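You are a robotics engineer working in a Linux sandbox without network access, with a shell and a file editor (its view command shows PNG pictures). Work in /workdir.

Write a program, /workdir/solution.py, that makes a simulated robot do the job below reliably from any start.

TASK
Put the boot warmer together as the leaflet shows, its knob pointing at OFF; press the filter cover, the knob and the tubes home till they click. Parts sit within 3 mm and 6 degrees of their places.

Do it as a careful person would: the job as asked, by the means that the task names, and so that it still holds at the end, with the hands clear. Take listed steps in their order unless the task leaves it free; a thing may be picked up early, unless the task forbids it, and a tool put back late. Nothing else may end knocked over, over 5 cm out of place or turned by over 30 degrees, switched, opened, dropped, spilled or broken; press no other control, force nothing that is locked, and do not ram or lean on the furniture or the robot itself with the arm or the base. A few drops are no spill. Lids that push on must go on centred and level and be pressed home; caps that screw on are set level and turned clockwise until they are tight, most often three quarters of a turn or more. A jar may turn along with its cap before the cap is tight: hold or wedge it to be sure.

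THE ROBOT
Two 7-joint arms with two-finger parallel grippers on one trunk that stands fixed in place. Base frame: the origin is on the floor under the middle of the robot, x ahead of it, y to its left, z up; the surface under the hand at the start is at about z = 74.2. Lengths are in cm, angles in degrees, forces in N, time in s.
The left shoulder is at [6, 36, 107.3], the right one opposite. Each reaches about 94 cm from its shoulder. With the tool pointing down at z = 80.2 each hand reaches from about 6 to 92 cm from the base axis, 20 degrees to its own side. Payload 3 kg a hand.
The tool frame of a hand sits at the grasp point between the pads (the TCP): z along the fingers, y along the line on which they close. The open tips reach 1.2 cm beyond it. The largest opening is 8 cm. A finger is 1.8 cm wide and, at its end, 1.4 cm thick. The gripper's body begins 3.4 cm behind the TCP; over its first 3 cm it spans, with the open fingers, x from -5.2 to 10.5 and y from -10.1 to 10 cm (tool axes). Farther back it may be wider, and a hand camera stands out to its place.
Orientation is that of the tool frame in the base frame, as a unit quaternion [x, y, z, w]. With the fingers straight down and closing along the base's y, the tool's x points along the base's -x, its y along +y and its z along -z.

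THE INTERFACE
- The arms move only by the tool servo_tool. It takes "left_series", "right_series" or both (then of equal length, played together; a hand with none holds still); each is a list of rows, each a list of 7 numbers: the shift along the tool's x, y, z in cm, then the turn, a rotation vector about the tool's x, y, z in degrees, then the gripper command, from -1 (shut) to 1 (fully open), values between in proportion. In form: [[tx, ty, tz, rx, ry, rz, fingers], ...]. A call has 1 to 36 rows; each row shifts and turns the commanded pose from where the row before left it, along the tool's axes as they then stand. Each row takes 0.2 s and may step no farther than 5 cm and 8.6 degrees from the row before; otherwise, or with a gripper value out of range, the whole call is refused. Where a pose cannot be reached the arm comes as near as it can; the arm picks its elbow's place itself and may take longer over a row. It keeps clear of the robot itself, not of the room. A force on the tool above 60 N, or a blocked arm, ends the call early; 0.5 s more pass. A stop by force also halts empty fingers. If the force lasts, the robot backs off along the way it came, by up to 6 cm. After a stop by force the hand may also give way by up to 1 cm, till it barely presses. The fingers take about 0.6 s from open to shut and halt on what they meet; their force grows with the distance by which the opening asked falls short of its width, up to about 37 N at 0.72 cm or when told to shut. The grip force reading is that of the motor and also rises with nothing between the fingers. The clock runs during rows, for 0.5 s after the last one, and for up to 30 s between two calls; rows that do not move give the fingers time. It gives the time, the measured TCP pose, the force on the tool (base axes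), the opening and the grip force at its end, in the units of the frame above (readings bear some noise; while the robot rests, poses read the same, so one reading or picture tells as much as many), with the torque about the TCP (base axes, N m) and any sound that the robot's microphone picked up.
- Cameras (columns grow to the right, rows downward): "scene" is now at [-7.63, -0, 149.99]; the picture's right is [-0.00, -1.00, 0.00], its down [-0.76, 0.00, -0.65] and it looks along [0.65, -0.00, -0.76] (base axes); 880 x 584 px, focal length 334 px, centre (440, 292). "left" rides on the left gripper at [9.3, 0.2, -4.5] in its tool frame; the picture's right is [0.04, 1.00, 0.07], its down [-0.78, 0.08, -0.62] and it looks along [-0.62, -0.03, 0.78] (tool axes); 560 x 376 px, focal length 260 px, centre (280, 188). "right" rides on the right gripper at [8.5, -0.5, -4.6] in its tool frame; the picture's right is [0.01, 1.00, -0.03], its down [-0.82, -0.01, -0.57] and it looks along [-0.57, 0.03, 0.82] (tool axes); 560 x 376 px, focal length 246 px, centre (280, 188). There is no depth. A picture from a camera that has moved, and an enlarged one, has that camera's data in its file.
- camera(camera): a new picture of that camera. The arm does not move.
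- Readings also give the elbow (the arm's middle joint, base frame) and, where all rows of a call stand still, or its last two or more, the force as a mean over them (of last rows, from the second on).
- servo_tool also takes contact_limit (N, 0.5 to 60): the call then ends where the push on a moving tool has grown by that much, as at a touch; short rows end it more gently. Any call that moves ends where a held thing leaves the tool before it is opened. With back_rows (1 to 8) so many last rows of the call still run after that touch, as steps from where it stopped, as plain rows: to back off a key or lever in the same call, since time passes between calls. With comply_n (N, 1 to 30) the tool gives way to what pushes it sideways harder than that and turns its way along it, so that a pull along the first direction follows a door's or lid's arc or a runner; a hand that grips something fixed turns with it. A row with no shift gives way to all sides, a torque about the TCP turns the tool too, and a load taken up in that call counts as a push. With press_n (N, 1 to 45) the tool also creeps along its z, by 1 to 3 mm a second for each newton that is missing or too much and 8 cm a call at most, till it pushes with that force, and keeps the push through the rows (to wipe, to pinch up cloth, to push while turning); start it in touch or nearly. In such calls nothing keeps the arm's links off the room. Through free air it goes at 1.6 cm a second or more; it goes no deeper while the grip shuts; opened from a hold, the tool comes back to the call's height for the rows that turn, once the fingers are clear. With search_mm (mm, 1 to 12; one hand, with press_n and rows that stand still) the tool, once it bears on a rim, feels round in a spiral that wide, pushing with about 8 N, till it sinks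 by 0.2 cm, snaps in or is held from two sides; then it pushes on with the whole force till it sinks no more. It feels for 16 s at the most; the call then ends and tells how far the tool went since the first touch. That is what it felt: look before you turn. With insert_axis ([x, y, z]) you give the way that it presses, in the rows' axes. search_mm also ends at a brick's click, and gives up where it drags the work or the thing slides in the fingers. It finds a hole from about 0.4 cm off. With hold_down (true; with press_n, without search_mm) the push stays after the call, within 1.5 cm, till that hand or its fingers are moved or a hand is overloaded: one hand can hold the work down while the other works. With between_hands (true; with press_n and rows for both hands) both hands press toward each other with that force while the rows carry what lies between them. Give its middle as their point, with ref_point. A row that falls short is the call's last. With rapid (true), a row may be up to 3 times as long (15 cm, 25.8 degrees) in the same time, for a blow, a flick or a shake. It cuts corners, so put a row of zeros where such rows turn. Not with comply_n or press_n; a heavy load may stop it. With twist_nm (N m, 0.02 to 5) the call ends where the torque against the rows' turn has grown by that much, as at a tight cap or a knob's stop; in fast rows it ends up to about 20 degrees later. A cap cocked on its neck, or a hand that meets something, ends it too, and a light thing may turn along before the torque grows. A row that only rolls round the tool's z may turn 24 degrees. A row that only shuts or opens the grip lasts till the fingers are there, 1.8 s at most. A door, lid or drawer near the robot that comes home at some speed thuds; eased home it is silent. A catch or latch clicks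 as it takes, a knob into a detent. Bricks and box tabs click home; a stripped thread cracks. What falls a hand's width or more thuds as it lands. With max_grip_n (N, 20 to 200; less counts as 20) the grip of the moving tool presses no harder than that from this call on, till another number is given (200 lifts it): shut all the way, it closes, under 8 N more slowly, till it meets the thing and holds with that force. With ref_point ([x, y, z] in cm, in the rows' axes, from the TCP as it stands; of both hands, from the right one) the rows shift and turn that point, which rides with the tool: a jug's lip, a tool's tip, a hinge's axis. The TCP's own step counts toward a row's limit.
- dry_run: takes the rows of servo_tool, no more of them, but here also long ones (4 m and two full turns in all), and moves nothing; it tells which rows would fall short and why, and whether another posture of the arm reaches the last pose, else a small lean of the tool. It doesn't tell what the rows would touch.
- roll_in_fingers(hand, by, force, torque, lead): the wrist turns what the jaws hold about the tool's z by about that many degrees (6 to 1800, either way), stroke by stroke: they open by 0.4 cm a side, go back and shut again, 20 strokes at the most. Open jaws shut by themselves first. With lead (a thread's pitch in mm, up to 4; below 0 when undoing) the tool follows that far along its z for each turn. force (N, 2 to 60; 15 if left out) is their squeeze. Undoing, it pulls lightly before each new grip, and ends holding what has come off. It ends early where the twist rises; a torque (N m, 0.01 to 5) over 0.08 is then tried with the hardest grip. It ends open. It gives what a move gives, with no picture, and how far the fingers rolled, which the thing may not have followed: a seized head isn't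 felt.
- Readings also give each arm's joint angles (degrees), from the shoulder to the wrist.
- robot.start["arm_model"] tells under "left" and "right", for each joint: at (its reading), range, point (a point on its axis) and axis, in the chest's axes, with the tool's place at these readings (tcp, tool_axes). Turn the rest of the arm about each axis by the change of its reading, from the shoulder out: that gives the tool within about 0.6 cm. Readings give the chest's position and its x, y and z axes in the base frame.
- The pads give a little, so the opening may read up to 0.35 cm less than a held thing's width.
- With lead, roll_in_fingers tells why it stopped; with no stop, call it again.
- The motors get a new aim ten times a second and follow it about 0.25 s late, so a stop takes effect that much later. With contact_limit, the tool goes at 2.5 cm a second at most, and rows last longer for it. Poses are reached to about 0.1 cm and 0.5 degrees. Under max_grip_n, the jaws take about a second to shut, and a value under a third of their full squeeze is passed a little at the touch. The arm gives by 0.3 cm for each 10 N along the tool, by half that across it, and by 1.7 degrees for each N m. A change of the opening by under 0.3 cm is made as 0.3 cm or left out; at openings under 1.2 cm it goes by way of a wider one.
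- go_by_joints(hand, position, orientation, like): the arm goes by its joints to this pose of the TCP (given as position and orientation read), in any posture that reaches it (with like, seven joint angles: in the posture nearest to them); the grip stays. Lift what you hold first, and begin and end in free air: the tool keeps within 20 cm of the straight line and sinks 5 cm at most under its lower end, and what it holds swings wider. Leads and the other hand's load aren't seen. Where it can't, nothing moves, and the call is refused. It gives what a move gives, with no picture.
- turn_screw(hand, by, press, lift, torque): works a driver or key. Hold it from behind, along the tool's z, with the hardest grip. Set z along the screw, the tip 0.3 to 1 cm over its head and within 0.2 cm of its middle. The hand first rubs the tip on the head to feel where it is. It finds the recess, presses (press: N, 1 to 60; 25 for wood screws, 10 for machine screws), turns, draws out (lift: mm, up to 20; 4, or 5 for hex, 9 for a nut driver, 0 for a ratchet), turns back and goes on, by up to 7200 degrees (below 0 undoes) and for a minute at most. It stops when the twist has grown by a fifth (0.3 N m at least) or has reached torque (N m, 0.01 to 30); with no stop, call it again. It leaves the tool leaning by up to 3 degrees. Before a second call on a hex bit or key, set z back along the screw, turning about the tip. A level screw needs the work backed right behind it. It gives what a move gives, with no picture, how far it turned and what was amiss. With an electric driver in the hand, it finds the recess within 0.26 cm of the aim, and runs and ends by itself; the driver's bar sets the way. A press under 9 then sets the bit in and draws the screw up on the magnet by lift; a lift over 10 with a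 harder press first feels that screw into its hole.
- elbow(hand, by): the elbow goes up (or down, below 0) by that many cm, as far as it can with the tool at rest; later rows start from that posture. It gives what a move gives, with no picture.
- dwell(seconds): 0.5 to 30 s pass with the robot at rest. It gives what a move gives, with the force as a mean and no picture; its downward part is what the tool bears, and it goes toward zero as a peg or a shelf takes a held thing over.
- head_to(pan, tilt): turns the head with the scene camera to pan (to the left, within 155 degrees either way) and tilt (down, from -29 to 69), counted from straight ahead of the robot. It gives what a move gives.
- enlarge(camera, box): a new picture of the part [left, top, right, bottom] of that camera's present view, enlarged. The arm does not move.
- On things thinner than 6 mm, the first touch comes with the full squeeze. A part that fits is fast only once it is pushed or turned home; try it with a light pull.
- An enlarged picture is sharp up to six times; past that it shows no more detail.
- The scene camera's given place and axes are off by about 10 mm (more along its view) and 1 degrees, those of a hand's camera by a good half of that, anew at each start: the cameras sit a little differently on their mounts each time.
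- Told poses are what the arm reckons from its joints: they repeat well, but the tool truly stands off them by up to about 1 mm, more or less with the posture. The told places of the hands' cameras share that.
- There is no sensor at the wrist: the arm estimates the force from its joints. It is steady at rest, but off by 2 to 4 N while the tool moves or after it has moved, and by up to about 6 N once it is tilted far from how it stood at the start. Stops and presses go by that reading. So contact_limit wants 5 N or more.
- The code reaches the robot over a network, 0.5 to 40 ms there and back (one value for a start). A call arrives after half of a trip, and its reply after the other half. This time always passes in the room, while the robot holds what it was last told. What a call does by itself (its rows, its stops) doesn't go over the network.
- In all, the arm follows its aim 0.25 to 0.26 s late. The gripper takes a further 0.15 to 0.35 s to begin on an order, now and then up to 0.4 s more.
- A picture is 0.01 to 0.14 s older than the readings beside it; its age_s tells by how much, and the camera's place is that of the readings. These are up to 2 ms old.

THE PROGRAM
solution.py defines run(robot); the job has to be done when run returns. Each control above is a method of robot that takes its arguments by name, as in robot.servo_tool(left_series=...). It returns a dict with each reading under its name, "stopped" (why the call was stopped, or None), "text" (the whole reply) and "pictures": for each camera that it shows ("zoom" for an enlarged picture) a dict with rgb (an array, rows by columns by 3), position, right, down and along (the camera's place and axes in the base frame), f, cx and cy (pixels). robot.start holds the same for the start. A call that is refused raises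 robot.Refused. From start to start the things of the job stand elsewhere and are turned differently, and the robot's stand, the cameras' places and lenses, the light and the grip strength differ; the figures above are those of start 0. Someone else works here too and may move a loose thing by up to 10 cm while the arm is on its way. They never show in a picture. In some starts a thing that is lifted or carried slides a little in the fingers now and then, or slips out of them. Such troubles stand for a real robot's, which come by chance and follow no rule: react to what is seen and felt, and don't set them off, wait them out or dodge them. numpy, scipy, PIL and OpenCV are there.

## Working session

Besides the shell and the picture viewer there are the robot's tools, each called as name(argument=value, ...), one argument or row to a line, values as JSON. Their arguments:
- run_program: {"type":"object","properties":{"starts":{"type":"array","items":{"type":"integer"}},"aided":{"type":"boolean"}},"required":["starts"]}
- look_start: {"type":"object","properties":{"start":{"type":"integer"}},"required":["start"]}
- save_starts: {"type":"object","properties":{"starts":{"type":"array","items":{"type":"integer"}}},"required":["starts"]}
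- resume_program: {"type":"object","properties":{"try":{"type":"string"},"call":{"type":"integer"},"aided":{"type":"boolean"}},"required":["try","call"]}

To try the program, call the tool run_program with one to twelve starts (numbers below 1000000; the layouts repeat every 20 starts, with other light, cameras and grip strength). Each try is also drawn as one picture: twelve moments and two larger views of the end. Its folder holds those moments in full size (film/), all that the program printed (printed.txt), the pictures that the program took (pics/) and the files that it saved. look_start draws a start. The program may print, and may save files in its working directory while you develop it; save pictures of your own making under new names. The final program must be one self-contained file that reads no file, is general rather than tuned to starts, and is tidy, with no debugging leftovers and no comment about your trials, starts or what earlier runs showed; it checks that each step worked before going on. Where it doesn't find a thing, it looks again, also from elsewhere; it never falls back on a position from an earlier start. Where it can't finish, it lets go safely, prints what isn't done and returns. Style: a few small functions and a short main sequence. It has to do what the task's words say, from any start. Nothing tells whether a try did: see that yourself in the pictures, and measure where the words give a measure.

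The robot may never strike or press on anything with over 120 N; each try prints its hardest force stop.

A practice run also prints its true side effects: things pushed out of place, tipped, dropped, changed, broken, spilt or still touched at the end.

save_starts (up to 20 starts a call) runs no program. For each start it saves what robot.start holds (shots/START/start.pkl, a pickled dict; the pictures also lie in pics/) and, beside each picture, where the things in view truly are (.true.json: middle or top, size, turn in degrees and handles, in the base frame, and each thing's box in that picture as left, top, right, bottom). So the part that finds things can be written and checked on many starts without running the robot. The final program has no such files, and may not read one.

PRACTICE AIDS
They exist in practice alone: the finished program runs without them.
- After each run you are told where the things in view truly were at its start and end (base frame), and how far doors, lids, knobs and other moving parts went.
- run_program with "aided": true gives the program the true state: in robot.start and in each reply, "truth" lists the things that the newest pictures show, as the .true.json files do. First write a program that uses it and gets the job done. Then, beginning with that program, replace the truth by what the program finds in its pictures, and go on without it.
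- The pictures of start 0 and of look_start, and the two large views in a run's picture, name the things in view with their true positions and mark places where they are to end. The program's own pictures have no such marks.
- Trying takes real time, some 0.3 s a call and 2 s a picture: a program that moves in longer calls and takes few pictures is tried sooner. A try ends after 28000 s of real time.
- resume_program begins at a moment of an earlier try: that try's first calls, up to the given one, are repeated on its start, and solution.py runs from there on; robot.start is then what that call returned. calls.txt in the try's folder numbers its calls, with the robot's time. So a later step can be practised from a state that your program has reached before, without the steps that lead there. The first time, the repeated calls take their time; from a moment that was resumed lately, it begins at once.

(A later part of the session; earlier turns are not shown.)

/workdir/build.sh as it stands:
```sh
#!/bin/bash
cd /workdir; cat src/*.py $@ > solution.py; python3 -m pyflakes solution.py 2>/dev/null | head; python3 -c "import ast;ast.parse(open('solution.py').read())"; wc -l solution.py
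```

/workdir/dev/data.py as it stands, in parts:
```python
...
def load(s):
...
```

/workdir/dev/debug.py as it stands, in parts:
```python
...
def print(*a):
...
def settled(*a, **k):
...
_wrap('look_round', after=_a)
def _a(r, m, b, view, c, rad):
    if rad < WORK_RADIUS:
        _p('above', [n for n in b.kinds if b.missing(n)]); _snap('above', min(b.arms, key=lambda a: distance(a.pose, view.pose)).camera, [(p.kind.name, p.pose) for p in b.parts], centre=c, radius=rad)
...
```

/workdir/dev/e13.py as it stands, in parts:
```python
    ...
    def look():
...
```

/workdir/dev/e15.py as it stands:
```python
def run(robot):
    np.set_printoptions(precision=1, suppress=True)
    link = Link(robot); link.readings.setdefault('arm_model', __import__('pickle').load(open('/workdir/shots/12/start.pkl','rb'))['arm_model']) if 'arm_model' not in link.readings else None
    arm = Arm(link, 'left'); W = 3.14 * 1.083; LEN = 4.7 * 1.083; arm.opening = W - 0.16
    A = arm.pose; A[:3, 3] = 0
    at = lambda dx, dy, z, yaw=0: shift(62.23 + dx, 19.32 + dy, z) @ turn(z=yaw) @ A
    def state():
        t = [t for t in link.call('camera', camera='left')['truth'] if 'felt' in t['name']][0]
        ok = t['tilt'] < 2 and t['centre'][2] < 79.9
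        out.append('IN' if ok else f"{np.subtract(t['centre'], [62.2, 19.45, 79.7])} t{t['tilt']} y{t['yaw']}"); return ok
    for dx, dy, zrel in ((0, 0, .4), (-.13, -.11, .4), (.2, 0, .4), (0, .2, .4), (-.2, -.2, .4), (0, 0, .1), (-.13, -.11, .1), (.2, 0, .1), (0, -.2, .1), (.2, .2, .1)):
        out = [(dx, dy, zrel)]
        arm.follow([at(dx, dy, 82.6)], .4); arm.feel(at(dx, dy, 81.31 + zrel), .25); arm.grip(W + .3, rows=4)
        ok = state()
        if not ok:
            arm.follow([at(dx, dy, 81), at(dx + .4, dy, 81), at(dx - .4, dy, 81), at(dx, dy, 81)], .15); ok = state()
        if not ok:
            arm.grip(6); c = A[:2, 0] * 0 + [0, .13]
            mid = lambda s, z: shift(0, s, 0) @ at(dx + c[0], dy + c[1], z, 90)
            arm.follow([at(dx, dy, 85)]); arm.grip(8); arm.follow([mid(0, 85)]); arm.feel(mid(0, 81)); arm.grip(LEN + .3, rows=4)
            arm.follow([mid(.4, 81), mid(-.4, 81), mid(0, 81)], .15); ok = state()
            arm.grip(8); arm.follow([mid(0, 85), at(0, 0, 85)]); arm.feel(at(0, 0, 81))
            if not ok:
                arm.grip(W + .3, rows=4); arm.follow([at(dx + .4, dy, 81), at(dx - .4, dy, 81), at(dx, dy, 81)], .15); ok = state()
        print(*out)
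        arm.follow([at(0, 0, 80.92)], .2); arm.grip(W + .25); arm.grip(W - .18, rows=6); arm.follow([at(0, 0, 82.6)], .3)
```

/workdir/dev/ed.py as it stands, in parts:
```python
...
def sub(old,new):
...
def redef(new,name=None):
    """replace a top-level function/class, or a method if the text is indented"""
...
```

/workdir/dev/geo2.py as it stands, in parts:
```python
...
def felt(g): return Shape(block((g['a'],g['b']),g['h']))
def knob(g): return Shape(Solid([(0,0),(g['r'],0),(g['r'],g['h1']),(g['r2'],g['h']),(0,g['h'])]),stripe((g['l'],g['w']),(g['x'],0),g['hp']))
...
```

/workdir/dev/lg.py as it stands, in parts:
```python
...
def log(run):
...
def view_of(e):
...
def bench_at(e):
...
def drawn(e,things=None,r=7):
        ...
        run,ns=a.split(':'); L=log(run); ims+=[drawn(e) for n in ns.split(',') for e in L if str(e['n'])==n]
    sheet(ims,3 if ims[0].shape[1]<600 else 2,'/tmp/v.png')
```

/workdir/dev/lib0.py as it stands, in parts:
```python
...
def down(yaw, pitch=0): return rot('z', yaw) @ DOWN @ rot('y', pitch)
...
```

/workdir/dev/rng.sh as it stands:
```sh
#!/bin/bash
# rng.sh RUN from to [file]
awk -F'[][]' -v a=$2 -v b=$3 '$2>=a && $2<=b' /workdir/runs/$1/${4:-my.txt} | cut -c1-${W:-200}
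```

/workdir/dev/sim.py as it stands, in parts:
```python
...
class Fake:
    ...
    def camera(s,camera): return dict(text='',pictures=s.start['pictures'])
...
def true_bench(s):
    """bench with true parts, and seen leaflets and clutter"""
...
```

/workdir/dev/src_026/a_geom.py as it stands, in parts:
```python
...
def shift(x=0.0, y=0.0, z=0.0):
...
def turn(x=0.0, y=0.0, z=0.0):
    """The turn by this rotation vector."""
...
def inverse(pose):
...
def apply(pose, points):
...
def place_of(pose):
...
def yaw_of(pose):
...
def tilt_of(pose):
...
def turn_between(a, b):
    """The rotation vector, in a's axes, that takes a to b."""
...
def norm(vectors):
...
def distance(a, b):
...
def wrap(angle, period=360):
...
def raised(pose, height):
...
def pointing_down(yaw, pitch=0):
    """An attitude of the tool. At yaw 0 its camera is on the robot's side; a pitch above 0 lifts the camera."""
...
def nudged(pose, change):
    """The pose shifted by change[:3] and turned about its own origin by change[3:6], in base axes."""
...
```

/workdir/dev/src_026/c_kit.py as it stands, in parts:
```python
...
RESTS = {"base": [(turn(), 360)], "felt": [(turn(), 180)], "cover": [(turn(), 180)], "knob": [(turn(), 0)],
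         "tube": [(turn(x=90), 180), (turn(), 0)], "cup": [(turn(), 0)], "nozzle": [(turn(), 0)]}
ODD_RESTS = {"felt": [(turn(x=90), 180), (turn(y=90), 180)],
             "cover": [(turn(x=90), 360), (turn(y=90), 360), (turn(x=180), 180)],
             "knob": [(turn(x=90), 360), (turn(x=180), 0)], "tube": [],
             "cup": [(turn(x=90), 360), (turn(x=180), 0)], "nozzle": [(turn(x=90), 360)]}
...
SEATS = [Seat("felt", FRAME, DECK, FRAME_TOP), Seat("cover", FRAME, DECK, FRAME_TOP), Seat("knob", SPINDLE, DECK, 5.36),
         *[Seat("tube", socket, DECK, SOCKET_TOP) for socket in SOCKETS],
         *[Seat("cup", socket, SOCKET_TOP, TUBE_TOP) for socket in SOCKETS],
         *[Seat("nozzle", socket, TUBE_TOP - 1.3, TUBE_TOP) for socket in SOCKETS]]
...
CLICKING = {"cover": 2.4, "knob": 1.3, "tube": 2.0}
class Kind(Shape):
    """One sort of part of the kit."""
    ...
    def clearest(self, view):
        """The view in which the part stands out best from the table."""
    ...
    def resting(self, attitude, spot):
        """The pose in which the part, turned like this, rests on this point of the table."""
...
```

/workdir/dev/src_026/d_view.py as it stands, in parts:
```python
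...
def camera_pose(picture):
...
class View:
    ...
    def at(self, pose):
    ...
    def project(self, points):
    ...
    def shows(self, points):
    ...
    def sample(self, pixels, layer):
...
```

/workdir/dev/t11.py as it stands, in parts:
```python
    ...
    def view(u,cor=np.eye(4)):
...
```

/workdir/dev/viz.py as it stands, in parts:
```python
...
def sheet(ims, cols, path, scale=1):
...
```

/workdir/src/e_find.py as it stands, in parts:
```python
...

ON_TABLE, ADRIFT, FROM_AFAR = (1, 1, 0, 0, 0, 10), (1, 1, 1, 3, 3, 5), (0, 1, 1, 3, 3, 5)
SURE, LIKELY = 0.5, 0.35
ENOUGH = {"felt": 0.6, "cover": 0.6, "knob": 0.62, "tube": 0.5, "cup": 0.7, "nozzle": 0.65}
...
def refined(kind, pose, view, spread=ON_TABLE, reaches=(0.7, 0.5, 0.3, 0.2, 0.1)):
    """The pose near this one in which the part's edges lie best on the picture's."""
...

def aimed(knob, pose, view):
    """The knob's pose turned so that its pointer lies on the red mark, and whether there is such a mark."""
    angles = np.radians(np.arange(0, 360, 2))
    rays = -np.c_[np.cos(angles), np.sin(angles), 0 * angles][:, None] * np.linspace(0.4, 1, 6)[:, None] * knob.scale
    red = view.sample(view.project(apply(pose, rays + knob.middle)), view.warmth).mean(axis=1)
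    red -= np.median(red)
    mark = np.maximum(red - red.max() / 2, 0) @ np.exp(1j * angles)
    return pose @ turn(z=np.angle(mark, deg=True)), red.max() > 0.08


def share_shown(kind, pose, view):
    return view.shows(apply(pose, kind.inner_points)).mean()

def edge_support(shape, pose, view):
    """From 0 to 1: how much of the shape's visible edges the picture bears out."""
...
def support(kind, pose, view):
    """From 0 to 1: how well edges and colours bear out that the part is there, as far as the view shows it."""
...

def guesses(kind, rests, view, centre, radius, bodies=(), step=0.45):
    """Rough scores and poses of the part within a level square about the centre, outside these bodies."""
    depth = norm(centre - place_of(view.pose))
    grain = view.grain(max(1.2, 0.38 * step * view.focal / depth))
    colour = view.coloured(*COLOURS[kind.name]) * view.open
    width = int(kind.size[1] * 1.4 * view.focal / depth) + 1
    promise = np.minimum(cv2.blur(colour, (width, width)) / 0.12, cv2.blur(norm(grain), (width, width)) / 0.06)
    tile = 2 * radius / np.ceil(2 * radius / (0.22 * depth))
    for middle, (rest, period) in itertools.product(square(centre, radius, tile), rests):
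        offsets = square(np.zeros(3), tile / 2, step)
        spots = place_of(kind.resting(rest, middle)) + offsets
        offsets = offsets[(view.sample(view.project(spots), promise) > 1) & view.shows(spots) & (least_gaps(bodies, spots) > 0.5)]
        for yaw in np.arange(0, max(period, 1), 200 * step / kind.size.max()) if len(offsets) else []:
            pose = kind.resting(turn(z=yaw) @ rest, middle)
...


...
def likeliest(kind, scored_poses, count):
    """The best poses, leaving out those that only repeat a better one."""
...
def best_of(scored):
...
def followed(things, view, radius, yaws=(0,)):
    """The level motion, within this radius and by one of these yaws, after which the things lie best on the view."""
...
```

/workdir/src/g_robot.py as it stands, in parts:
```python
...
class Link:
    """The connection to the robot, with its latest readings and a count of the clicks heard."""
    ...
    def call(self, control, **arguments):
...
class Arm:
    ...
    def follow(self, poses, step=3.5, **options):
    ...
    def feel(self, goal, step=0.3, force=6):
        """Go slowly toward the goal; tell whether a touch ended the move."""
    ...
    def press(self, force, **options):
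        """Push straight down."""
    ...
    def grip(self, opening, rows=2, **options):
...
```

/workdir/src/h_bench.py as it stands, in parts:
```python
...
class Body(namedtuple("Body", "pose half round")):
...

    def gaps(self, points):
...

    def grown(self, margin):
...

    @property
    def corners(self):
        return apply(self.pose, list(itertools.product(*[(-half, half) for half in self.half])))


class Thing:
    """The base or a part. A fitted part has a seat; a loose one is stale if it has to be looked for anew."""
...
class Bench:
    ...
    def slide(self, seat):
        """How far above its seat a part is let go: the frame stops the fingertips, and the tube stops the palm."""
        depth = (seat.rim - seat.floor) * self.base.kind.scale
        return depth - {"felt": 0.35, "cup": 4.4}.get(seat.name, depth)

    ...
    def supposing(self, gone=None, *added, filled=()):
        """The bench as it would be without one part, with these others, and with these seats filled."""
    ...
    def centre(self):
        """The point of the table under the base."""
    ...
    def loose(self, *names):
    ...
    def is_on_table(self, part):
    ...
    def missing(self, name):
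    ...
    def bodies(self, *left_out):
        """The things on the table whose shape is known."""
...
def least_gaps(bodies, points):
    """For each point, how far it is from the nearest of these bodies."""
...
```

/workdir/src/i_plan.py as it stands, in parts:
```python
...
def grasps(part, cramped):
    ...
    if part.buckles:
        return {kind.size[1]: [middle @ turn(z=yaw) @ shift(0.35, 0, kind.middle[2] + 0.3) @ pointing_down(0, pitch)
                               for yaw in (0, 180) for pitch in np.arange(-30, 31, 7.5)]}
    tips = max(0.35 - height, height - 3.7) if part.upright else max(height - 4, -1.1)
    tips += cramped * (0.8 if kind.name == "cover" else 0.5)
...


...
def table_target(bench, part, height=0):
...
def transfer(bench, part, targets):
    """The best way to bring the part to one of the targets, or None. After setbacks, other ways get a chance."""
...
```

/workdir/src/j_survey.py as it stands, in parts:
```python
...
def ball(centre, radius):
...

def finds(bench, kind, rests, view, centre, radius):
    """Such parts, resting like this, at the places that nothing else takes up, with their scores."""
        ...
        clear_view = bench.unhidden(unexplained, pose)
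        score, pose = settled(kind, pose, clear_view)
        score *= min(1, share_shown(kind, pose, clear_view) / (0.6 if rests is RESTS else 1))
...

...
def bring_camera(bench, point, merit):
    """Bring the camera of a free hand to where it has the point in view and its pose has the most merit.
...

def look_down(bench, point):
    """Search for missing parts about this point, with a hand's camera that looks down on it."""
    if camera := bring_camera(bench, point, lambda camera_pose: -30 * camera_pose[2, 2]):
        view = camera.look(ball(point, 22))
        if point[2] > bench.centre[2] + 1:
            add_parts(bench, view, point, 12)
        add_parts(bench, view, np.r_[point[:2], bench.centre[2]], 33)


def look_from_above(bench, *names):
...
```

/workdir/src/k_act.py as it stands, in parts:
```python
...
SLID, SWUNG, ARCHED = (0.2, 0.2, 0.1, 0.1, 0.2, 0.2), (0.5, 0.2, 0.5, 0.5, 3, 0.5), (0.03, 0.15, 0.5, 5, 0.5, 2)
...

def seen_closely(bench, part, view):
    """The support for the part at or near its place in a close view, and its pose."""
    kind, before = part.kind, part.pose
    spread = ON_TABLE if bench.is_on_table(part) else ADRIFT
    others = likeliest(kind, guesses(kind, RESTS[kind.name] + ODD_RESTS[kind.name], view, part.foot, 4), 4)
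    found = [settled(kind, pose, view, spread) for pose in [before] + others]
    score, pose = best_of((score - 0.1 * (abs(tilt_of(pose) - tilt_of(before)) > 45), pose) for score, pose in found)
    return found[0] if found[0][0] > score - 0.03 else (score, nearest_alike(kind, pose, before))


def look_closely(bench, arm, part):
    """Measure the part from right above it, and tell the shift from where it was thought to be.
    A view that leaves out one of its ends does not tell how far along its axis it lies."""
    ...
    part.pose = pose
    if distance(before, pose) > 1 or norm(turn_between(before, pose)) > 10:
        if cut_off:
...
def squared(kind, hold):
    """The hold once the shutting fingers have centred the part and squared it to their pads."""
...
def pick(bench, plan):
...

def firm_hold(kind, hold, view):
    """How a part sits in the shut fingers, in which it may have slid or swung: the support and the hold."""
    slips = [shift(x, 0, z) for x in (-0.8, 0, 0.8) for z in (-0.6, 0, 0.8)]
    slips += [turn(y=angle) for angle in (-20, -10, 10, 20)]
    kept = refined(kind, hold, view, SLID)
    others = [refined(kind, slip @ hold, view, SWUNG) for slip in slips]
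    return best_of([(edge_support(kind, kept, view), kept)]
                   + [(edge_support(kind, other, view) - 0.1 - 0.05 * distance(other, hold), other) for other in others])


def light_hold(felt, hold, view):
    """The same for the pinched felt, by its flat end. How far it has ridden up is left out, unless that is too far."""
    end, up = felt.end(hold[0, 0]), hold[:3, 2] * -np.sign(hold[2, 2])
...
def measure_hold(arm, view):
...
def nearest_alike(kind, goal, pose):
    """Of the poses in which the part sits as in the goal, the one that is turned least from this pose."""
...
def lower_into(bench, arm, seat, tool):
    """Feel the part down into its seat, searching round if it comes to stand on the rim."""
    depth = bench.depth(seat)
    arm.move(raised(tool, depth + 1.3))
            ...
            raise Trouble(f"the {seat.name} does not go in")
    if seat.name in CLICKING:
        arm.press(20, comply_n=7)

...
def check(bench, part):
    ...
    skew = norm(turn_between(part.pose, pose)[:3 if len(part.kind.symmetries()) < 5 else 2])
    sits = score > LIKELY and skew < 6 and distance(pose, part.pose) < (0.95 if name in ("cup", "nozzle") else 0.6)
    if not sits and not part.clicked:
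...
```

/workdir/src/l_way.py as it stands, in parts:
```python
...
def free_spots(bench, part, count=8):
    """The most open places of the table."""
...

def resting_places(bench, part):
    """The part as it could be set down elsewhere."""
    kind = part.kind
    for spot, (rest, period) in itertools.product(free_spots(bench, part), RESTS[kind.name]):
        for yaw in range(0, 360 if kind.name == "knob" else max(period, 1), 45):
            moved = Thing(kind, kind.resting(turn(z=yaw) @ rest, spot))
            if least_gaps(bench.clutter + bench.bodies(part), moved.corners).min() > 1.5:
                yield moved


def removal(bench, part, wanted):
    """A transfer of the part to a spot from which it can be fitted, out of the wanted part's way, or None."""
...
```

```bash
cd /workdir && python3 - <<'EOF'
s=open('dev/e15.py').read()
a=s.index("    for dx, dy, zrel in")
s=s[:a]+'''    cases = ((.25, 0, .4, 0), (-.3, 0, .4, 0), (0, .3, .4, 0), (0, -.3, .4, 0), (0, 0, .4, 5), (.6, .5, .4, 0), (-1.7, 0, .4, 0), (1.2, -.8, .4, 15), (-.5, .5, .4, -25), (.15, .15, .4, 0))
    for dx, dy, zrel, yaw in cases:
        out = [(dx, dy, zrel, yaw)]
        arm.follow([at(dx, dy, 82.6, yaw)], .4); arm.feel(at(dx, dy, 81.31 + zrel, yaw), .25); arm.grip(arm.width + .7)
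        ok = state()
        for k in range(4):
            if ok: break
            mid = lambda s, z: shift(0, .13, 0) @ at(0, 0, z, 90 * (k % 2)) @ shift(0, s, 0)
            arm.follow([raised(arm.pose, 3.5)]); arm.grip(8); arm.follow([mid(0, 85)])
            if arm.feel(mid(0, 81)): out.append('touch'); continue
            arm.grip((W, LEN)[k % 2] + .3, rows=4)
            arm.follow([mid(.3, 81), mid(-.3, 81), mid(0, 81)], .15); arm.grip(8); ok = state()
        print(*out)
        if (dx, dy, zrel, yaw) == cases[-1]: arm.follow([raised(arm.pose, 5)]); break
        arm.follow([raised(arm.pose, 3.5), at(0, 0, 85)]); arm.grip(W + 1.5)
        arm.feel(at(0, 0, 80.92), .3); arm.grip(W + .25); arm.grip(W - .18, rows=6); arm.follow([at(0, 0, 82.6)], .3)
'''
open('dev/e15.py','w').write(s)
EOF
./build.sh dev/e15.py
```

```text
1929 solution.py
```

resume_program(
  try="036_start112",
  call=77,
  aided=true,
)

```text
start 112: the program ran to its end; ended at 540 s after 192 calls; force stops 0; side effects: none; picture: runs/039_start112/film.png
truly, at the start (base frame, cm): boot warmer base middle [65.4, 14.9, 77.5], turned -95.0 degrees; felt filter middle [46.0, 35.6, 74.9], turned -101.0 degrees; drip cup middle [63.4, -13.2, 74.8], turned 150.0 degrees; nozzle middle [55.9, 34.9, 77.5], turned -94.0 degrees; drip cup middle [50.6, -9.4, 74.8], turned -80.0 degrees; nozzle middle [63.9, -2.2, 77.5], turned -18.0 degrees; filter cover middle [81.8, -7.7, 75.1], turned 157.0 degrees; timer knob middle [72.0, 33.6, 74.9], turned -173.0 degrees; air tube middle [71.9, 39.6, 75.7], turned -82.0 degrees; air tube middle [83.3, 4.7, 75.7], turned 169.0 degrees; worn sole brush middle [63.4, 50.4, 76.1], turned -87.0 degrees
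truly, at the end (base frame, cm): boot warmer base middle [65.6, 15.1, 77.5], turned -97.0 degrees; felt filter middle [66.8, 16.2, 79.8], turned -101.0 degrees; drip cup middle [63.4, -13.2, 74.8], turned 150.0 degrees; nozzle middle [49.3, 2.8, 77.5], turned -172.0 degrees; drip cup middle [50.6, -9.4, 74.8], turned -80.0 degrees; nozzle middle [63.9, -2.2, 77.5], turned -18.0 degrees; filter cover middle [81.8, -7.7, 75.1], turned 157.0 degrees; timer knob middle [72.0, 33.6, 74.9], turned -173.0 degrees; air tube middle [71.9, 39.6, 75.7], turned -82.0 degrees; air tube middle [83.3, 4.7, 75.7], turned 169.0 degrees; worn sole brush middle [63.4, 50.4, 76.1], turned -87.0 degrees; leaflet middle [99.0, 12.4, 87.8], turned -89.0 degrees
(0.25, 0, 0.4, 0) IN
(-0.3, 0, 0.4, 0) IN
(0, 0.3, 0.4, 0) IN
(0, -0.3, 0.4, 0) IN
(0, 0, 0.4, 5) IN
(0.6, 0.5, 0.4, 0) [0.5 0.6 0.5] t10 y-101.0 touch IN
(-1.7, 0, 0.4, 0) [-1.4  0.2  0.8] t12 y-96.0 touch [-1.1  0.2  0.7] t13 y-95.0 touch [-0.8  0.2  0.6] t23 y-95.0
(1.2, -0.8, 0.4, 15) [ 0.9 -0.3  1. ] t19 y-80.0 touch IN
(-0.5, 0.5, 0.4, -25) [0.  0.7 0.7] t10 y-119.0 touch [ 4.4 -2.6  0.9] t124 y-106.0 touch [ 4.3 -3.1  0.1] t180 y-102.0
(0.15, 0.15, 0.4, 0) [ 4.6 -3.2  0.1] t180 y-101.0 touch [ 4.6 -3.2  0.1] t180 y-101.0 touch [ 4.6 -3.2  0.1] t180 y-101.0
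```

```bash
cd /workdir && cat > dev/e16.py <<'EOF'


def run(robot):
    link = Link(robot)
    def tell(tag):
        r = link.call('camera', camera='right')
        print(tag, [(t['centre'], t['tilt'], t['yaw']) for t in r['truth'] if 'knob' in t['name'] or 'base' in t['name']], link.readings['right_position'], link.readings['right_grip_width'], link.readings['right_torque'], link.readings['right_ft_force'])
    def rows(z, rz, n, g, **k):
        r = link.call('servo_tool', right_series=[[0, 0, z, 0, 0, rz, g / 4 - 1]] * n, **k); print(r['stopped'], re.findall('heard.*', r['text']), end=' ')
    tell('start')
    rows(0, 0, 2, 0); tell('shut')
    rows(0, -2, 6, 0); tell('turned')
    rows(0, 0, 2, 3.4); tell('open')
    rows(0, 0, 2, 0); rows(-.1, 0, 8, 0); tell('pulled')
    rows(.1, 0, 8, 0); rows(0, 0, 2, 3.4); tell('open')
    rows(-1.2, 0, 3, 3.4)
EOF
./build.sh dev/e16.py
```

```text
1917 solution.py
```

resume_program(
  try="036_start109",
  call=110,
  aided=true,
)

```text
start 109: the program ran to its end; ended at 322 s after 14 calls; force stops 0; side effects: the hand isn't clear of warmer knob; picture: runs/040_start109/film.png
truly, at the start (base frame, cm): boot warmer base middle [57.1, -9.2, 77.5], turned 6.0 degrees; felt filter middle [48.0, 14.3, 74.8], turned 111.0 degrees; drip cup middle [59.9, 5.6, 74.7], turned 51.0 degrees; nozzle middle [70.5, 18.4, 77.4], turned -91.0 degrees; drip cup middle [38.1, -10.5, 74.7], turned -94.0 degrees; nozzle middle [38.0, -19.8, 77.4], turned 52.0 degrees; filter cover middle [46.1, 3.0, 75.0], turned 43.0 degrees; timer knob middle [60.6, -34.1, 74.8], turned -140.0 degrees; air tube middle [49.5, 22.7, 75.6], turned 177.0 degrees; air tube middle [44.7, -27.9, 75.6], turned -1.0 degrees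; worn sole brush middle [59.0, 31.3, 76.0], turned -92.0 degrees; thumb nut middle [61.4, 47.8, 77.4], turned -105.0 degrees; boot scraper middle [51.9, 50.3, 78.7], turned -105.0 degrees; new sole brush middle [51.9, 50.3, 76.8], turned -105.0 degrees; thumb nut middle [42.3, 52.8, 77.4], turned -105.0 degrees; leaflet middle [84.8, 50.9, 88.1], turned -91.0 degrees
truly, at the end (base frame, cm): boot warmer base middle [57.1, -9.6, 77.5], turned 4.0 degrees; felt filter middle [52.9, -13.6, 79.9], turned 4.0 degrees; drip cup middle [59.9, 5.6, 74.7], turned 51.0 degrees; nozzle middle [70.5, 18.4, 77.4], turned -91.0 degrees; drip cup middle [38.1, -10.5, 74.7], turned -94.0 degrees; nozzle middle [38.0, -19.8, 77.4], turned 52.0 degrees; filter cover middle [52.9, -13.7, 80.2], turned 4.0 degrees; timer knob middle [62.3, -13.2, 79.9], turned -8.0 degrees; air tube middle [49.5, 22.7, 75.6], turned 177.0 degrees; air tube middle [44.7, -27.9, 75.6], turned -1.0 degrees; leaflet middle [87.9, -1.7, 88.1], turned -95.0 degrees; thumb nut middle [42.3, 52.8, 77.4], turned -105.0 degrees; boot scraper middle [51.9, 50.3, 78.7], turned -105.0 degrees; new sole brush middle [51.9, 50.3, 76.8], turned -105.0 degrees; thumb nut middle [61.4, 47.8, 77.4], turned -105.0 degrees
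truly, parts that move: light switch rocker turns from -7 (shut) to 7 (open) degrees: 7 at the start, 7 to 7 on the way, 7 at the end
start [([57.1, -9.6, 77.5], 0, 4.0), ([62.3, -13.2, 79.9], 0, -8.0)] [62.26, -13.16, 80.59] 3.4 [0.16, 0.24, 0.03] [0.7, 0.1, 1.2]
None [] shut [([57.1, -9.6, 77.5], 0, 4.0), ([62.3, -13.2, 79.9], 0, -8.0)] [62.26, -13.16, 80.59] 2.69 [0.17, 0.25, 0.03] [0.7, 0.1, 1.3]
None [] turned [([57.1, -9.6, 77.5], 0, 4.0), ([62.3, -13.2, 79.9], 0, -8.0)] [62.24, -13.15, 80.46] 2.75 [0.09, 0.28, -0.39] [-5.6, -0.4, 17.3]
None [] open [([57.1, -9.6, 77.5], 0, 4.0), ([62.3, -13.2, 79.9], 0, -8.0)] [62.23, -13.14, 80.46] 3.44 [0.29, 0.07, 0.11] [-0.2, 0.2, 0.3]
None [] None [] pulled [([57.1, -9.6, 77.5], 0, 4.0), ([62.3, -13.2, 79.9], 0, -8.0)] [62.23, -13.15, 80.46] 2.74 [0.25, 0.11, -0.11] [1.3, 2.7, 0.3]
None [] None [] open [([57.1, -9.6, 77.5], 0, 4.0), ([62.3, -13.2, 79.9], 0, -8.0)] [62.22, -13.16, 80.46] 3.44 [0.32, 0.08, 0.1] [0.7, -0.1, 0.9]
None []
```

```bash
cd /workdir && ./build.sh >/dev/null; cd dev && python3 - <<'EOF'
from lg import *
out=[]
for d in sorted(glob.glob('/workdir/runs/03[0126]_*')+glob.glob('/workdir/runs/02[67]_*')):
    if not os.path.exists(d+'/log.pkl'): continue
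    L=log(os.path.basename(d))
    for k,e in enumerate(L):
        if e.get('tag')=='hold' and e['things'][0][0]=='knob':
            kind=Kind('knob',e['scale']); v=view_of(e); p=e['things'][0][1]
            t=[t for t in e['truth'] if 'timer knob' in t['name']]
            if not t: continue
            q,m=aimed(kind,p,v); eye=apply(inverse(p),place_of(v.pose))-kind.middle
            out.append('%s el%.0f %.1f>%.1f%s'%(e['run'][9:],np.degrees(np.arcsin(eye[2]/norm(eye))),wrap(yaw_of(p)-t[0]['yaw']),wrap(yaw_of(q)-t[0]['yaw']),'' if m else ' UNMARKED'))
print('; '.join(out))
EOF
```

```text
42 el33 -0.9>0.5; 43 el25 -0.5>0.4; 46 el55 -0.1>-0.5; 48 el23 -0.8>1.2; 52 el24 0.2>0.5; 54 el41 -0.1>-0.1; 57 el66 0.2>0.2; 58 el25 -0.6>-1.4; 41 el27 -0.3>12.7; 44 el62 -21.5>-2.0; 44 el30 -1.8>-1.9; 45 el30 -0.0>0.1; 53 el25 -1.1>-1.0; 56 el31 0.3>0.8; 59 el42 -0.5>-0.6; 60 el23 -0.4>-0.4; 62 el27 -0.8>-1.7; 63 el27 0.3>0.9; 66 el19 -0.2>-0.3; 68 el24 -0.8>1.3; 70 el24 0.1>-1.6; 71 el26 -0.2>0.3; 72 el29 -0.2>4.0; 74 el42 -1.0>-0.5; 75 el25 -1.2>-2.0; 77 el70 -0.4>-0.5; 78 el30 0.0>-0.4; 89 el25 -0.2>-0.4; 91 el24 0.2>0.6; 96 el24 0.0>1.0; 100 el28 0.4>0.2; 101 el23 -0.5>30.3; 104 el54 0.3>-0.0; 105 el27 0.2>-2.6; 107 el20 0.6>0.5; 109 el26 13.9>0.5; 111 el16 0.2>0.3; 113 el24 0.2>-0.9; 115 el33 0.6>-66.9; 116 el26 0.4>-0.3; 119 el40 -0.3>-3.5
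```

```bash
cd /workdir/dev && python3 - <<'EOF'
from lg import *
E=[]
for d in sorted(glob.glob('/workdir/runs/03[0126]_*')+glob.glob('/workdir/runs/02[67]_*')):
    if not os.path.exists(d+'/log.pkl'): continue
    E+=[e for e in log(os.path.basename(d)) if e.get('tag') in ('hold','close','inspect') and e['things'][0][0]=='knob' and any('timer knob' in t['name'] for t in e['truth'])]
pickle.dump(E,open('/tmp/knobs.pkl','wb'))
ims=[]
for e in E:
    if e['tag']=='hold' and e['run'][9:] in ('41','101','115','72','119','44','105'):
        v=view_of(e); p=e['things'][0][1]; c=v.project(apply(p,[0,0,.5])).astype(int)
        im=drawn(e); im=cv2.copyMakeBorder(im,100,100,100,100,0)[c[1]+20:c[1]+180,c[0]:c[0]+200]; im=cv2.resize(im,None,fx=1.5,fy=1.5); cv2.putText(im,e['run'][9:],(5,18),0,.6,(0,255,0),2); ims.append(im)
sheet(ims,4,'/tmp/v.png')
EOF
```

```text
(no output)
```

View /tmp/v.png

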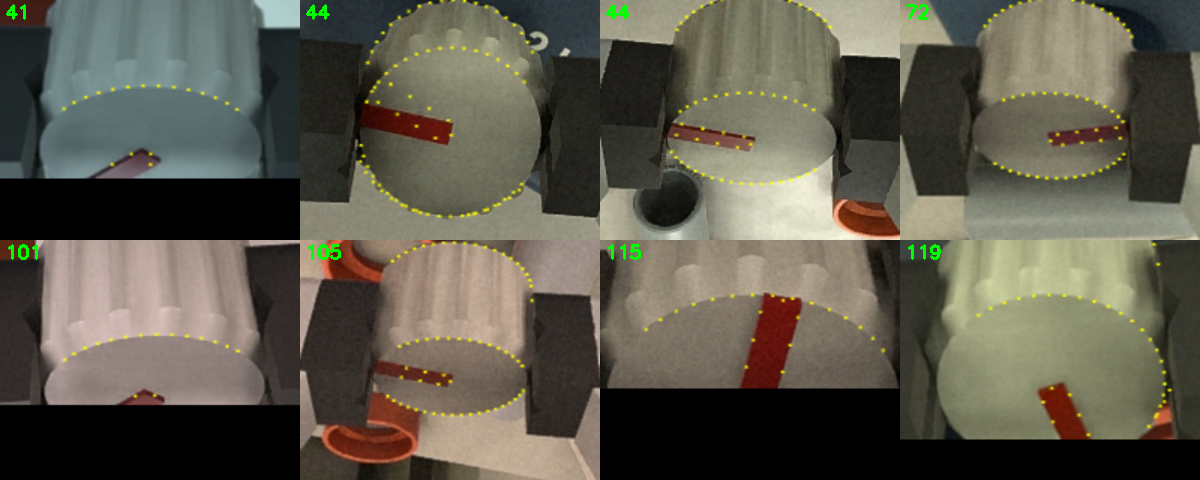

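```bash
cd /workdir/dev && python3 - <<'EOF'
from ed import *
redef('''
def aimed(knob, pose, view):
    """The knob's pose turned so that its pointer lies on the red mark, and whether such a mark is in full view."""
    angles = np.radians(np.arange(0, 360, 2))
    rays = -np.c_[np.cos(angles), np.sin(angles), 0 * angles][:, None] * np.linspace(0.4, 1, 6)[:, None]
    rays = apply(pose, rays * knob.scale + knob.middle)
    red = view.sample(view.project(rays), view.warmth).mean(axis=1)
    red -= np.median(red)
    mark = np.maximum(red - red.max() / 2, 0)
    marked = red.max() > 0.08 and view.shows(rays[mark > 0]).mean() > 0.9
    return pose @ turn(z=np.angle(mark @ np.exp(1j * angles), deg=True)), marked
''')
redef('''
def firm_hold(kind, hold, view):
    """How a part sits in the shut fingers, in which it may have slid, swung or rolled: the support and the hold."""
    slips = [shift(x, 0, z) for x in (-0.8, 0, 0.8) for z in (-0.6, 0, 0.8)]
    slips += [turn(y=angle) for angle in (-20, -10, 10, 20)]
    kept = refined(kind, hold, view, SLID)
    others = [refined(kind, slip @ hold, view, SWUNG) for slip in slips]
    found = [(edge_support(kind, other, view) - 0.1 - 0.05 * distance(other, hold), other) for other in others]
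    score, hold = best_of([(edge_support(kind, kept, view), kept)] + found)
    rolled, marked = aimed(kind, hold, view) if kind.name == "knob" else (hold, False)
    return score, rolled if marked and norm(turn_between(hold, rolled)) > 3.5 else hold
''')
sub('''{"felt": 0.35, "cup": 4.4}''','''{"felt": -0.5, "cup": 4.4}''')
sub('''"""How far above its seat a part is let go: the frame stops the fingertips, and the tube stops the palm."""''',
    '''"""How far above its seat a part is let go: pinched felt would buckle on the frame, and a tube stops the palm."""''')
sub('''(0.95 if name in ("cup", "nozzle") else 0.6)''','''(0.6 if name in ("felt", "cover") else 0.95)''')
sub('''skew < 6 and''','''skew < 5 and''')
sub('''    if seat.name in CLICKING:
        arm.press(20, comply_n=7)''','''    if seat.name in ("cover", "tube"):
        arm.press(20, comply_n=7)''')
sub('''"""Feel the part down into its seat, searching round if it comes to stand on the rim."""''','''"""Feel the part down into its seat, searching round if it comes to stand on the rim.
    The knob cannot be turned once it has clicked, so it is not pressed before its pointer is checked."""''')
sub('''if distance(before, pose) > 1 or''','''if distance(before, pose) > 2 or''')
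EOF
cd .. && ./build.sh >/dev/null; cd dev; python3 - <<'EOF'
from lg import *
E=pickle.load(open('/tmp/knobs.pkl','rb')); res={}
for e in E:
    kind=Kind('knob',e['scale']); v=view_of(e); p=e['things'][0][1]; t=[t for t in e['truth'] if 'timer knob' in t['name']]
    q,m=aimed(kind,p,v); res.setdefault(e['tag'],[]).append('%.0f%s'%(wrap(yaw_of(q)-t[0]['yaw']),'' if m else 'U'))
for k,v in res.items(): print(k,*v)
EOF
grep -h "sighted" /workdir/runs/03[16]*/my.txt | python3 -c "
import sys,re,numpy as np,collections
D=collections.defaultdict(list)
for l in sys.stdin:
    m=re.search(r'sighted (\w+) (?:scene )?s([\d.]+).*?off \[(.*?)\] \[(.*?)\]',l)
    if m and float(m[2])>.5:
        o=np.array(m[3].split(),float); r=np.array(m[4].split(),float); D[m[1]].append((np.linalg.norm(o),np.linalg.norm(r[:3 if m[1] in ('felt','cover','knob') else 2])))
for k,v in D.items(): v=np.array(v); print(k,len(v),np.sort(v[:,0])[-5:].round(2),np.sort(v[:,1])[-5:].round(1))"; python3 lg.py 036_start112:106,124,141 
```

```text
close -1 0 -0 -0 0 0 -0 -0 1 0 -1 -1 171U -0 -0 -0 0 -1 -68U 0 -0 -0 -1 -0 1 -0 0 -1 -0 -0 -1 1 0 1 -0 -1 0 -0 -0 -0 -0 1 -0 -0 -0 -0 0 0 0 0 1 1 0 0 -0 -1
hold 0 0 -0 1 0U -0U 0 -1 13U -2 -2 0 -1 1 -1 -0 -2 1 -0 1 -2 0 4 -0 -2 -0 -0 -0 1 1 0 30U -0 -3U 0 1 0 -1 -67U -0 -4U
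inspect -1 -1 1 -1 -0 1 1 -1 -0 -1 -0 -1 0 0 1 -0 -1 -0 -0 1 57 0 0 1 1 1 0 -1 0 1 126 0 0 1 0 1 1 1 0 0 1 0 1 1 0 0 1 1 1 1 -98 0 0 168 0 0 0 0 0 0 1 -0 -0 0 0 0 -0 -128 -132 -131 -132 -131 -131 -131 -1 -0 0 0 -1 -1 1 1 1 0
felt 24 [0.11 0.12 0.13 0.22 0.69] [1.4 1.7 1.9 2.3 8.9]
cover 33 [0.21 0.21 0.21 0.22 0.22] [0.6 0.6 0.8 4.3 4.3]
knob 42 [0.29 0.3  0.3  0.31 0.44] [ 2.3  2.3  2.5  2.7 12.4]
tube 70 [0.28 0.3  0.36 0.41 0.43] [1.4 1.8 1.9 2.3 2.4]
cup 67 [1.75 1.75 1.75 1.75 1.75] [1.  1.  1.1 1.3 2.2]
nozzle 41 [0.22 0.24 0.26 0.61 0.7 ] [2.5 2.6 2.8 2.9 3. ]
```

```bash
cd /workdir; dev/rng.sh 036_start112 97 142 | cut -c1-170 | grep -v "go_by"
```

```text
[100] look_round missing [] bad ['felt err [ 1.68 -0.06 -1.37] tilt 8.7/20 yaw -1.7'] clutter 10
[102] above []
[102] above []
[102] Setback: no way was found to take the felt.
[104] look_round missing [] bad ['felt err [ 0.16  0.31 -0.68] tilt 0.0/20 yaw -0.2'] clutter 11
[104] PICK felt left cost 1.7 lean 0 [60.56 19.91 79.82] AWAY
[107]  close s0.60 moved [-0.05 -0.19  0.86] err [0.11 0.12 0.18] tilt 3.2/20 yaw -0.1
[113]  hold s0.00 w 3.28 slid [0. 0. 0.] [0. 0. 0.] err [-0.09  0.1   1.7 ] tilt 2.8/35 yaw 0.1
[116] Setback: the felt does not sit well in the fingers.
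[120]  sighted felt scene s0.00 shown 1.00 off [ 0.   -0.17  0.11] [-0.   0.6  0.4] err [ 1.38 -0.37 -0.47] tilt 0.6/35 yaw 0.1
[120] look_round missing ['felt'] bad [] clutter 9
[122] above []
[122] above []
[122] PICK felt left cost 3.0 lean 15 [60.85 19.76 79.82] AWAY
[124]  close s0.60 moved [-0.06  0.19  0.74] err [0.08 0.35 0.16] tilt 0.8/35 yaw -0.4
[130]  hold s0.00 w 3.28 slid [0. 0. 0.] [0. 0. 0.] err [0.1  0.31 1.58] tilt 0.9/35 yaw -0.3
[133] Setback: the felt does not sit well in the fingers.
[136]  sighted felt scene s0.00 shown 1.00 off [ 0.   -0.16  0.11] [ 0.2  0.4 -0.1] err [ 1.38 -0.36 -0.47] tilt 0.5/35 yaw -0.4
[136] look_round missing ['felt'] bad [] clutter 10
[139] above []
[139] above []
[139] PICK felt left cost 2.6 lean 0 [60.85 19.74 79.82] AWAY
[141]  close s0.56 moved [-0.06  0.16  0.51] err [ 0.08  0.3  -0.07] tilt 0.7/35 yaw -0.5
```

```bash
cd /workdir/dev && cat > t15.py <<'EOF'
from lg import *
import time
N={'felt filter': 'felt', 'filter cover': 'cover', 'timer knob': 'knob', 'air tube': 'tube', 'drip cup': 'cup', 'nozzle': 'nozzle'}
def askew(kind, pose, view):
    found=[]
    for bearing, tilt in itertools.product(np.radians(range(0,360,45))+np.radians(yaw_of(pose)),(20,40)):
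        start=nudged(pose,np.r_[0,0,0,tilt*np.cos(bearing),tilt*np.sin(bearing),0])
        start=followed([Thing(kind,start)],view,1.5)@start
        found.append(settled(kind,start,view,(1,1,1,12,12,12)))
    return best_of(found)
if __name__=='__main__':
  ims=[]
  for d in sorted(glob.glob('/workdir/runs/03[26]_*')):
    for e in log(os.path.basename(d)):
        if e['tag']!='close': continue
        n,p=e['things'][0]; T=[t for t in e['truth'] if N.get(t['name'])==n]
        if not T: continue
        t=min(T,key=lambda t:norm(place_of(p)-t['centre']))
        if abs(wrap(t['tilt'],90))<5 or norm(place_of(p)-t['centre'])>5: continue
        b=bench_at(e); kind=b.kinds[n]; v=kind.clearest(view_of(e)); t0=time.time()
        s,q=askew(kind,p,v)
        print(e['run'],e['n'],n,t['tilt'],'old %.2f'%support(kind,p,v),'new %.2f tilt %.0f'%(s,tilt_of(q)),place_of(q)-t['centre'],'%.1fs'%(time.time()-t0))
        ims.append(cv2.resize(drawn(e,[(n,q)]),None,fx=.6,fy=.6,interpolation=cv2.INTER_AREA))
  sheet(ims[:12],4,'/tmp/v.png')
EOF
python3 t15.py
```

```text
032_start96 88 felt 13 old 0.82 new 0.97 tilt 14 [-0.03 -0.07 -0.08] 0.6s
036_start112 107 felt 20 old 0.60 new 0.82 tilt 20 [ 0.05 -0.05 -0.09] 0.5s
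036_start112 124 felt 35 old 0.59 new 0.82 tilt 33 [ 0.04 -0.19 -0.3 ] 0.5s
036_start112 141 felt 35 old 0.56 new 0.79 tilt 33 [ 0.06 -0.23 -0.28] 0.5s
036_start112 158 felt 38 old 0.57 new 0.81 tilt 35 [ 0.01 -0.19 -0.34] 0.5s
036_start112 176 felt 33 old 0.56 new 0.80 tilt 30 [-0.18  0.1  -0.28] 0.5s
036_start112 194 felt 35 old 0.11 new 0.64 tilt 37 [-0.1   0.32 -0.25] 0.5s
036_start112 203 felt 35 old 0.60 new 0.83 tilt 32 [-0.02 -0.19 -0.34] 0.5s
036_start112 226 felt 34 old 0.51 new 0.79 tilt 31 [-0.19  0.19 -0.29] 0.5s
036_start112 271 felt 34 old 0.64 new 0.80 tilt 31 [-0.03 -0.15 -0.36] 0.5s
```

View /tmp/v.png

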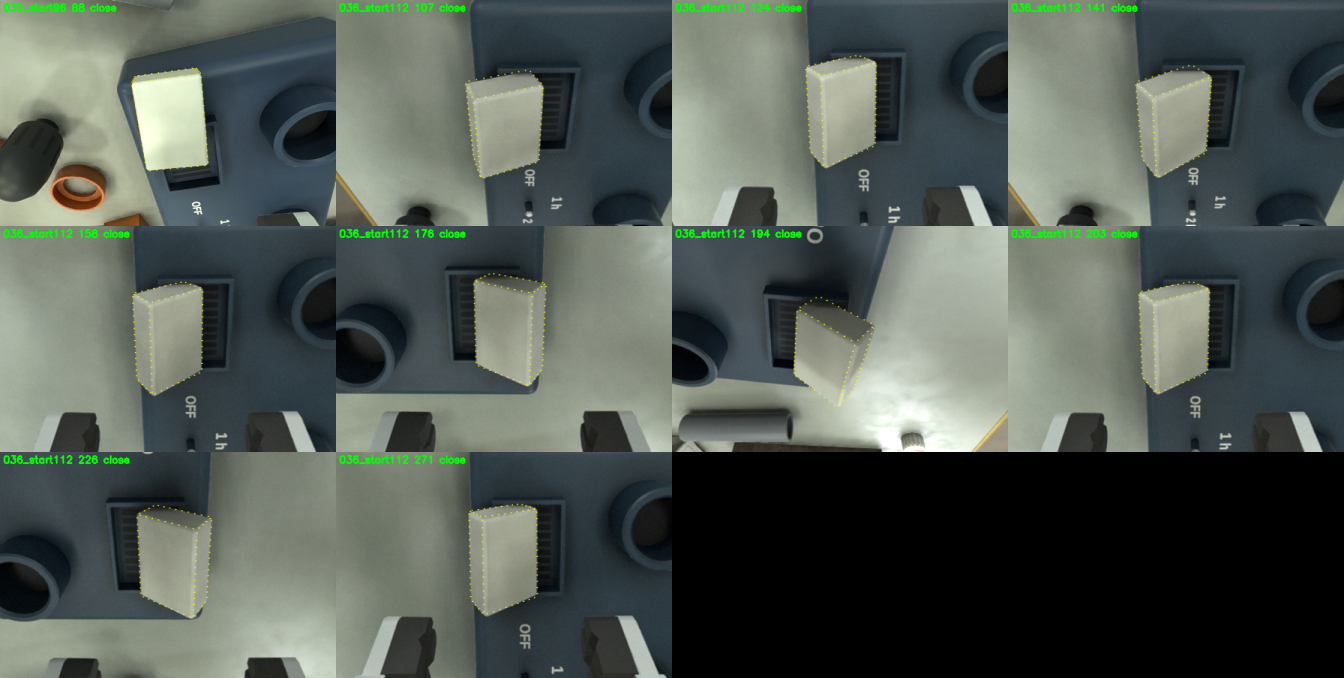

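```bash
cd /workdir/dev && python3 - <<'EOF'
from ed import *
sub('''def guesses(kind''','''def askew(kind, pose, view):
    """The same for a part that leans on something, whichever way."""
    starts = [nudged(pose, np.r_[0, 0, 0, apply(turn(z=yaw_of(pose) + bearing), [tilt, 0, 0])])
              for bearing in range(0, 360, 45) for tilt in (20, 40)]
    return best_of(settled(kind, followed([Thing(kind, start)], view, 1.5) @ start, view, LEANING) for start in starts)


def guesses(kind''')
sub('''ON_TABLE, ADRIFT, FROM_AFAR = (1, 1, 0, 0, 0, 10), (1, 1, 1, 3, 3, 5), (0, 1, 1, 3, 3, 5)
''','''# How far a fit may stray from its start: along x, y and z, and about them.
ON_TABLE, ADRIFT = (1, 1, 0, 0, 0, 10), (1, 1, 1, 3, 3, 5)
LEANING, FROM_AFAR = (1, 1, 1, 12, 12, 12), (0, 1, 1, 3, 3, 5)
''')
redef('''
def seen_closely(bench, part, view):
    """The support for the part at or near its place in a close view, and its pose."""
    kind, before = part.kind, part.pose
    spread = ON_TABLE if bench.is_on_table(part) else ADRIFT
    others = likeliest(kind, guesses(kind, RESTS[kind.name] + ODD_RESTS[kind.name], view, part.foot, 4), 4)
    found = [settled(kind, pose, view, spread) for pose in [before] + others]
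    score, pose = best_of((score - 0.1 * (abs(tilt_of(pose) - tilt_of(before)) > 45), pose) for score, pose in found)
    if bench.setbacks and (leaning := askew(kind, pose, view))[0] > max(score + 0.12, ENOUGH[kind.name]):
        score, pose = leaning
    return found[0] if found[0][0] > score - 0.03 else (score, nearest_alike(kind, pose, before))
''')
redef('''
def squeeze_lightly(arm, width):
    """Shut the fingers to just under this width; tell whether what is between them gave."""
    squeeze = 0.16
    for _ in range(4):
        arm.grip(width + 0.25, max_grip_n=200)
        arm.grip(width - squeeze, rows=6)
        give = width - arm.width
        if 0.11 < give < 0.27 or give < squeeze - 0.14:
            break
        squeeze += 0.04 * (give < squeeze)
    return give > 0.06


def pinch(arm, felt, width):
    """Lift the felt a little in a pinch so light that it only arches, and see that it hangs level.
    On its back it does not give until it is lifted, and then it sags, so it is taken lower down."""
    arches = squeeze_lightly(arm, width)
    if not arches:
        arm.grip(width + 0.5)
        arm.feel(shift(*(1 - felt.kind.size[2]) * felt.face_up[:3, 2]) @ arm.pose, step=0.15)
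        squeeze_lightly(arm, width)
    start = arm.pose
    hold = inverse(start) @ felt.face_up @ shift(z=0.4 if arches else -0.55)
    arm.load, arm.hold = felt, squared(felt.kind, hold)
    arm.follow([raised(start, 1.3)], step=0.4)
    try:
        measure_hold(arm, arm.camera.look(felt.body.grown(2).corners))
    except Trouble:
        arm.follow([start], step=0.4)
        raise
''','pinch')
sub('''    @property
    def body(self):''','''    @property
    def face_up(self):
        return self.pose @ turn(x=180 * (self.pose[2, 2] < 0))

    @property
    def body(self):''')
sub('''        return {kind.size[1]: [middle @ turn(z=yaw) @ shift(0.35, 0, kind.middle[2] + 0.3) @ pointing_down(0, pitch)
                               for yaw in (0, 180) for pitch in np.arange(-30, 31, 7.5)]}
''','''        tops = [part.face_up @ turn(z=yaw) @ shift(0.35, 0, kind.middle[2] + 0.3) for yaw in (0, 180)]
        return {kind.size[1]: [top @ pointing_down(0, pitch) for top in tops for pitch in np.arange(-30, 31, 7.5)]}
''')
sub('def finds(bench, kind, rests, view, centre, radius):','def finds(bench, kind, rests, settle, view, centre, radius):')
sub('score, pose = settled(kind, pose, clear_view)','score, pose = settle(kind, pose, clear_view)')
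redef('''
def add_parts(bench, view, centre, radius, leaning=False):
    """Search the view for the parts that are not accounted for: the easiest to see and the usual rests first."""
    tiers = [(RESTS, settled), (ODD_RESTS, settled)] + leaning * [(RESTS, askew), (ODD_RESTS, askew)]
    for tier, name in itertools.product(tiers, ("cover", "cup", "nozzle", "knob", "tube", "felt")):
        while bench.missing(name):
            score, part = best_of(finds(bench, bench.kinds[name], *tier, view, centre, radius))
            if score < ENOUGH[name]:
                break
            bench.parts.append(part)
''')
redef('''
def look_down(bench, point):
    """Search for missing parts about this point, with a hand's camera that looks down on it."""
    if camera := bring_camera(bench, point, lambda camera_pose: -30 * camera_pose[2, 2]):
        view, leaning = camera.look(ball(point, 22)), bench.setbacks > 1
        if point[2] > bench.centre[2] + 1:
            add_parts(bench, view, point, 12, leaning)
        add_parts(bench, view, np.r_[point[:2], bench.centre[2]], 33, leaning)
''')
redef('''
def resting_places(bench, part):
    """The part as it could be set down elsewhere. If it is upside down, its side is as far as one move turns it."""
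    kind = part.kind
    rests = ODD_RESTS[kind.name][:-1] if tilt_of(part.pose) > 135 and kind.name in ("cover", "knob", "cup") else None
    for spot, (rest, period) in itertools.product(free_spots(bench, part), rests or RESTS[kind.name]):
        for yaw in range(0, 360 if kind.name == "knob" else max(period, 1), 45):
            moved = Thing(kind, kind.resting(turn(z=yaw) @ rest, spot))
            if least_gaps(bench.clutter + bench.bodies(part), moved.corners).min() > 1.5:
                yield moved
''')
EOF
sed -i 's/def _a(r, m, b, view, c, rad):/def _a(r, m, b, view, c, rad, *more):/' debug.py
cd .. && ./build.sh; cd dev; python3 - <<'EOF'
from sim import *
import time
for s in (1,5,9):
    b=true_bench(s)
    for name in ('cover','knob','cup'):
        bb=b.supposing(filled=SEATS[:[x.name for x in SEATS].index(name)]); bb.parts=[p for p in bb.parts if p.seat or p.kind.name in (name,'nozzle')]
        p=bb.loose(name)[0]; q=Thing(p.kind,p.pose@turn(x=180)); bb=bb.supposing(p,q); t=time.time()
        n=[bool(transfer(bb,q,[table_target(bb.supposing(q),m)])) for m in list(resting_places(bb,q))[:16]]
        pl=removal(bb,q,q)
        print(s,name,sum(n),pl and (round(pl.cost,1),round(180-tilt_of(pl.pick.tool))),'%.0fs'%(time.time()-t))
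EOF
```

```text
1937 solution.py
1 cover 0 None 52s
1 knob 0 None 73s
1 cup 0 (np.float64(13.9), 30) 34s
5 cover 4 None 80s
5 knob 0 None 72s
5 cup 10 (np.float64(11.8), 30) 17s
9 cover 0 None 60s
9 knob 0 None 65s
9 cup 6 (np.float64(14.8), 30) 24s
```

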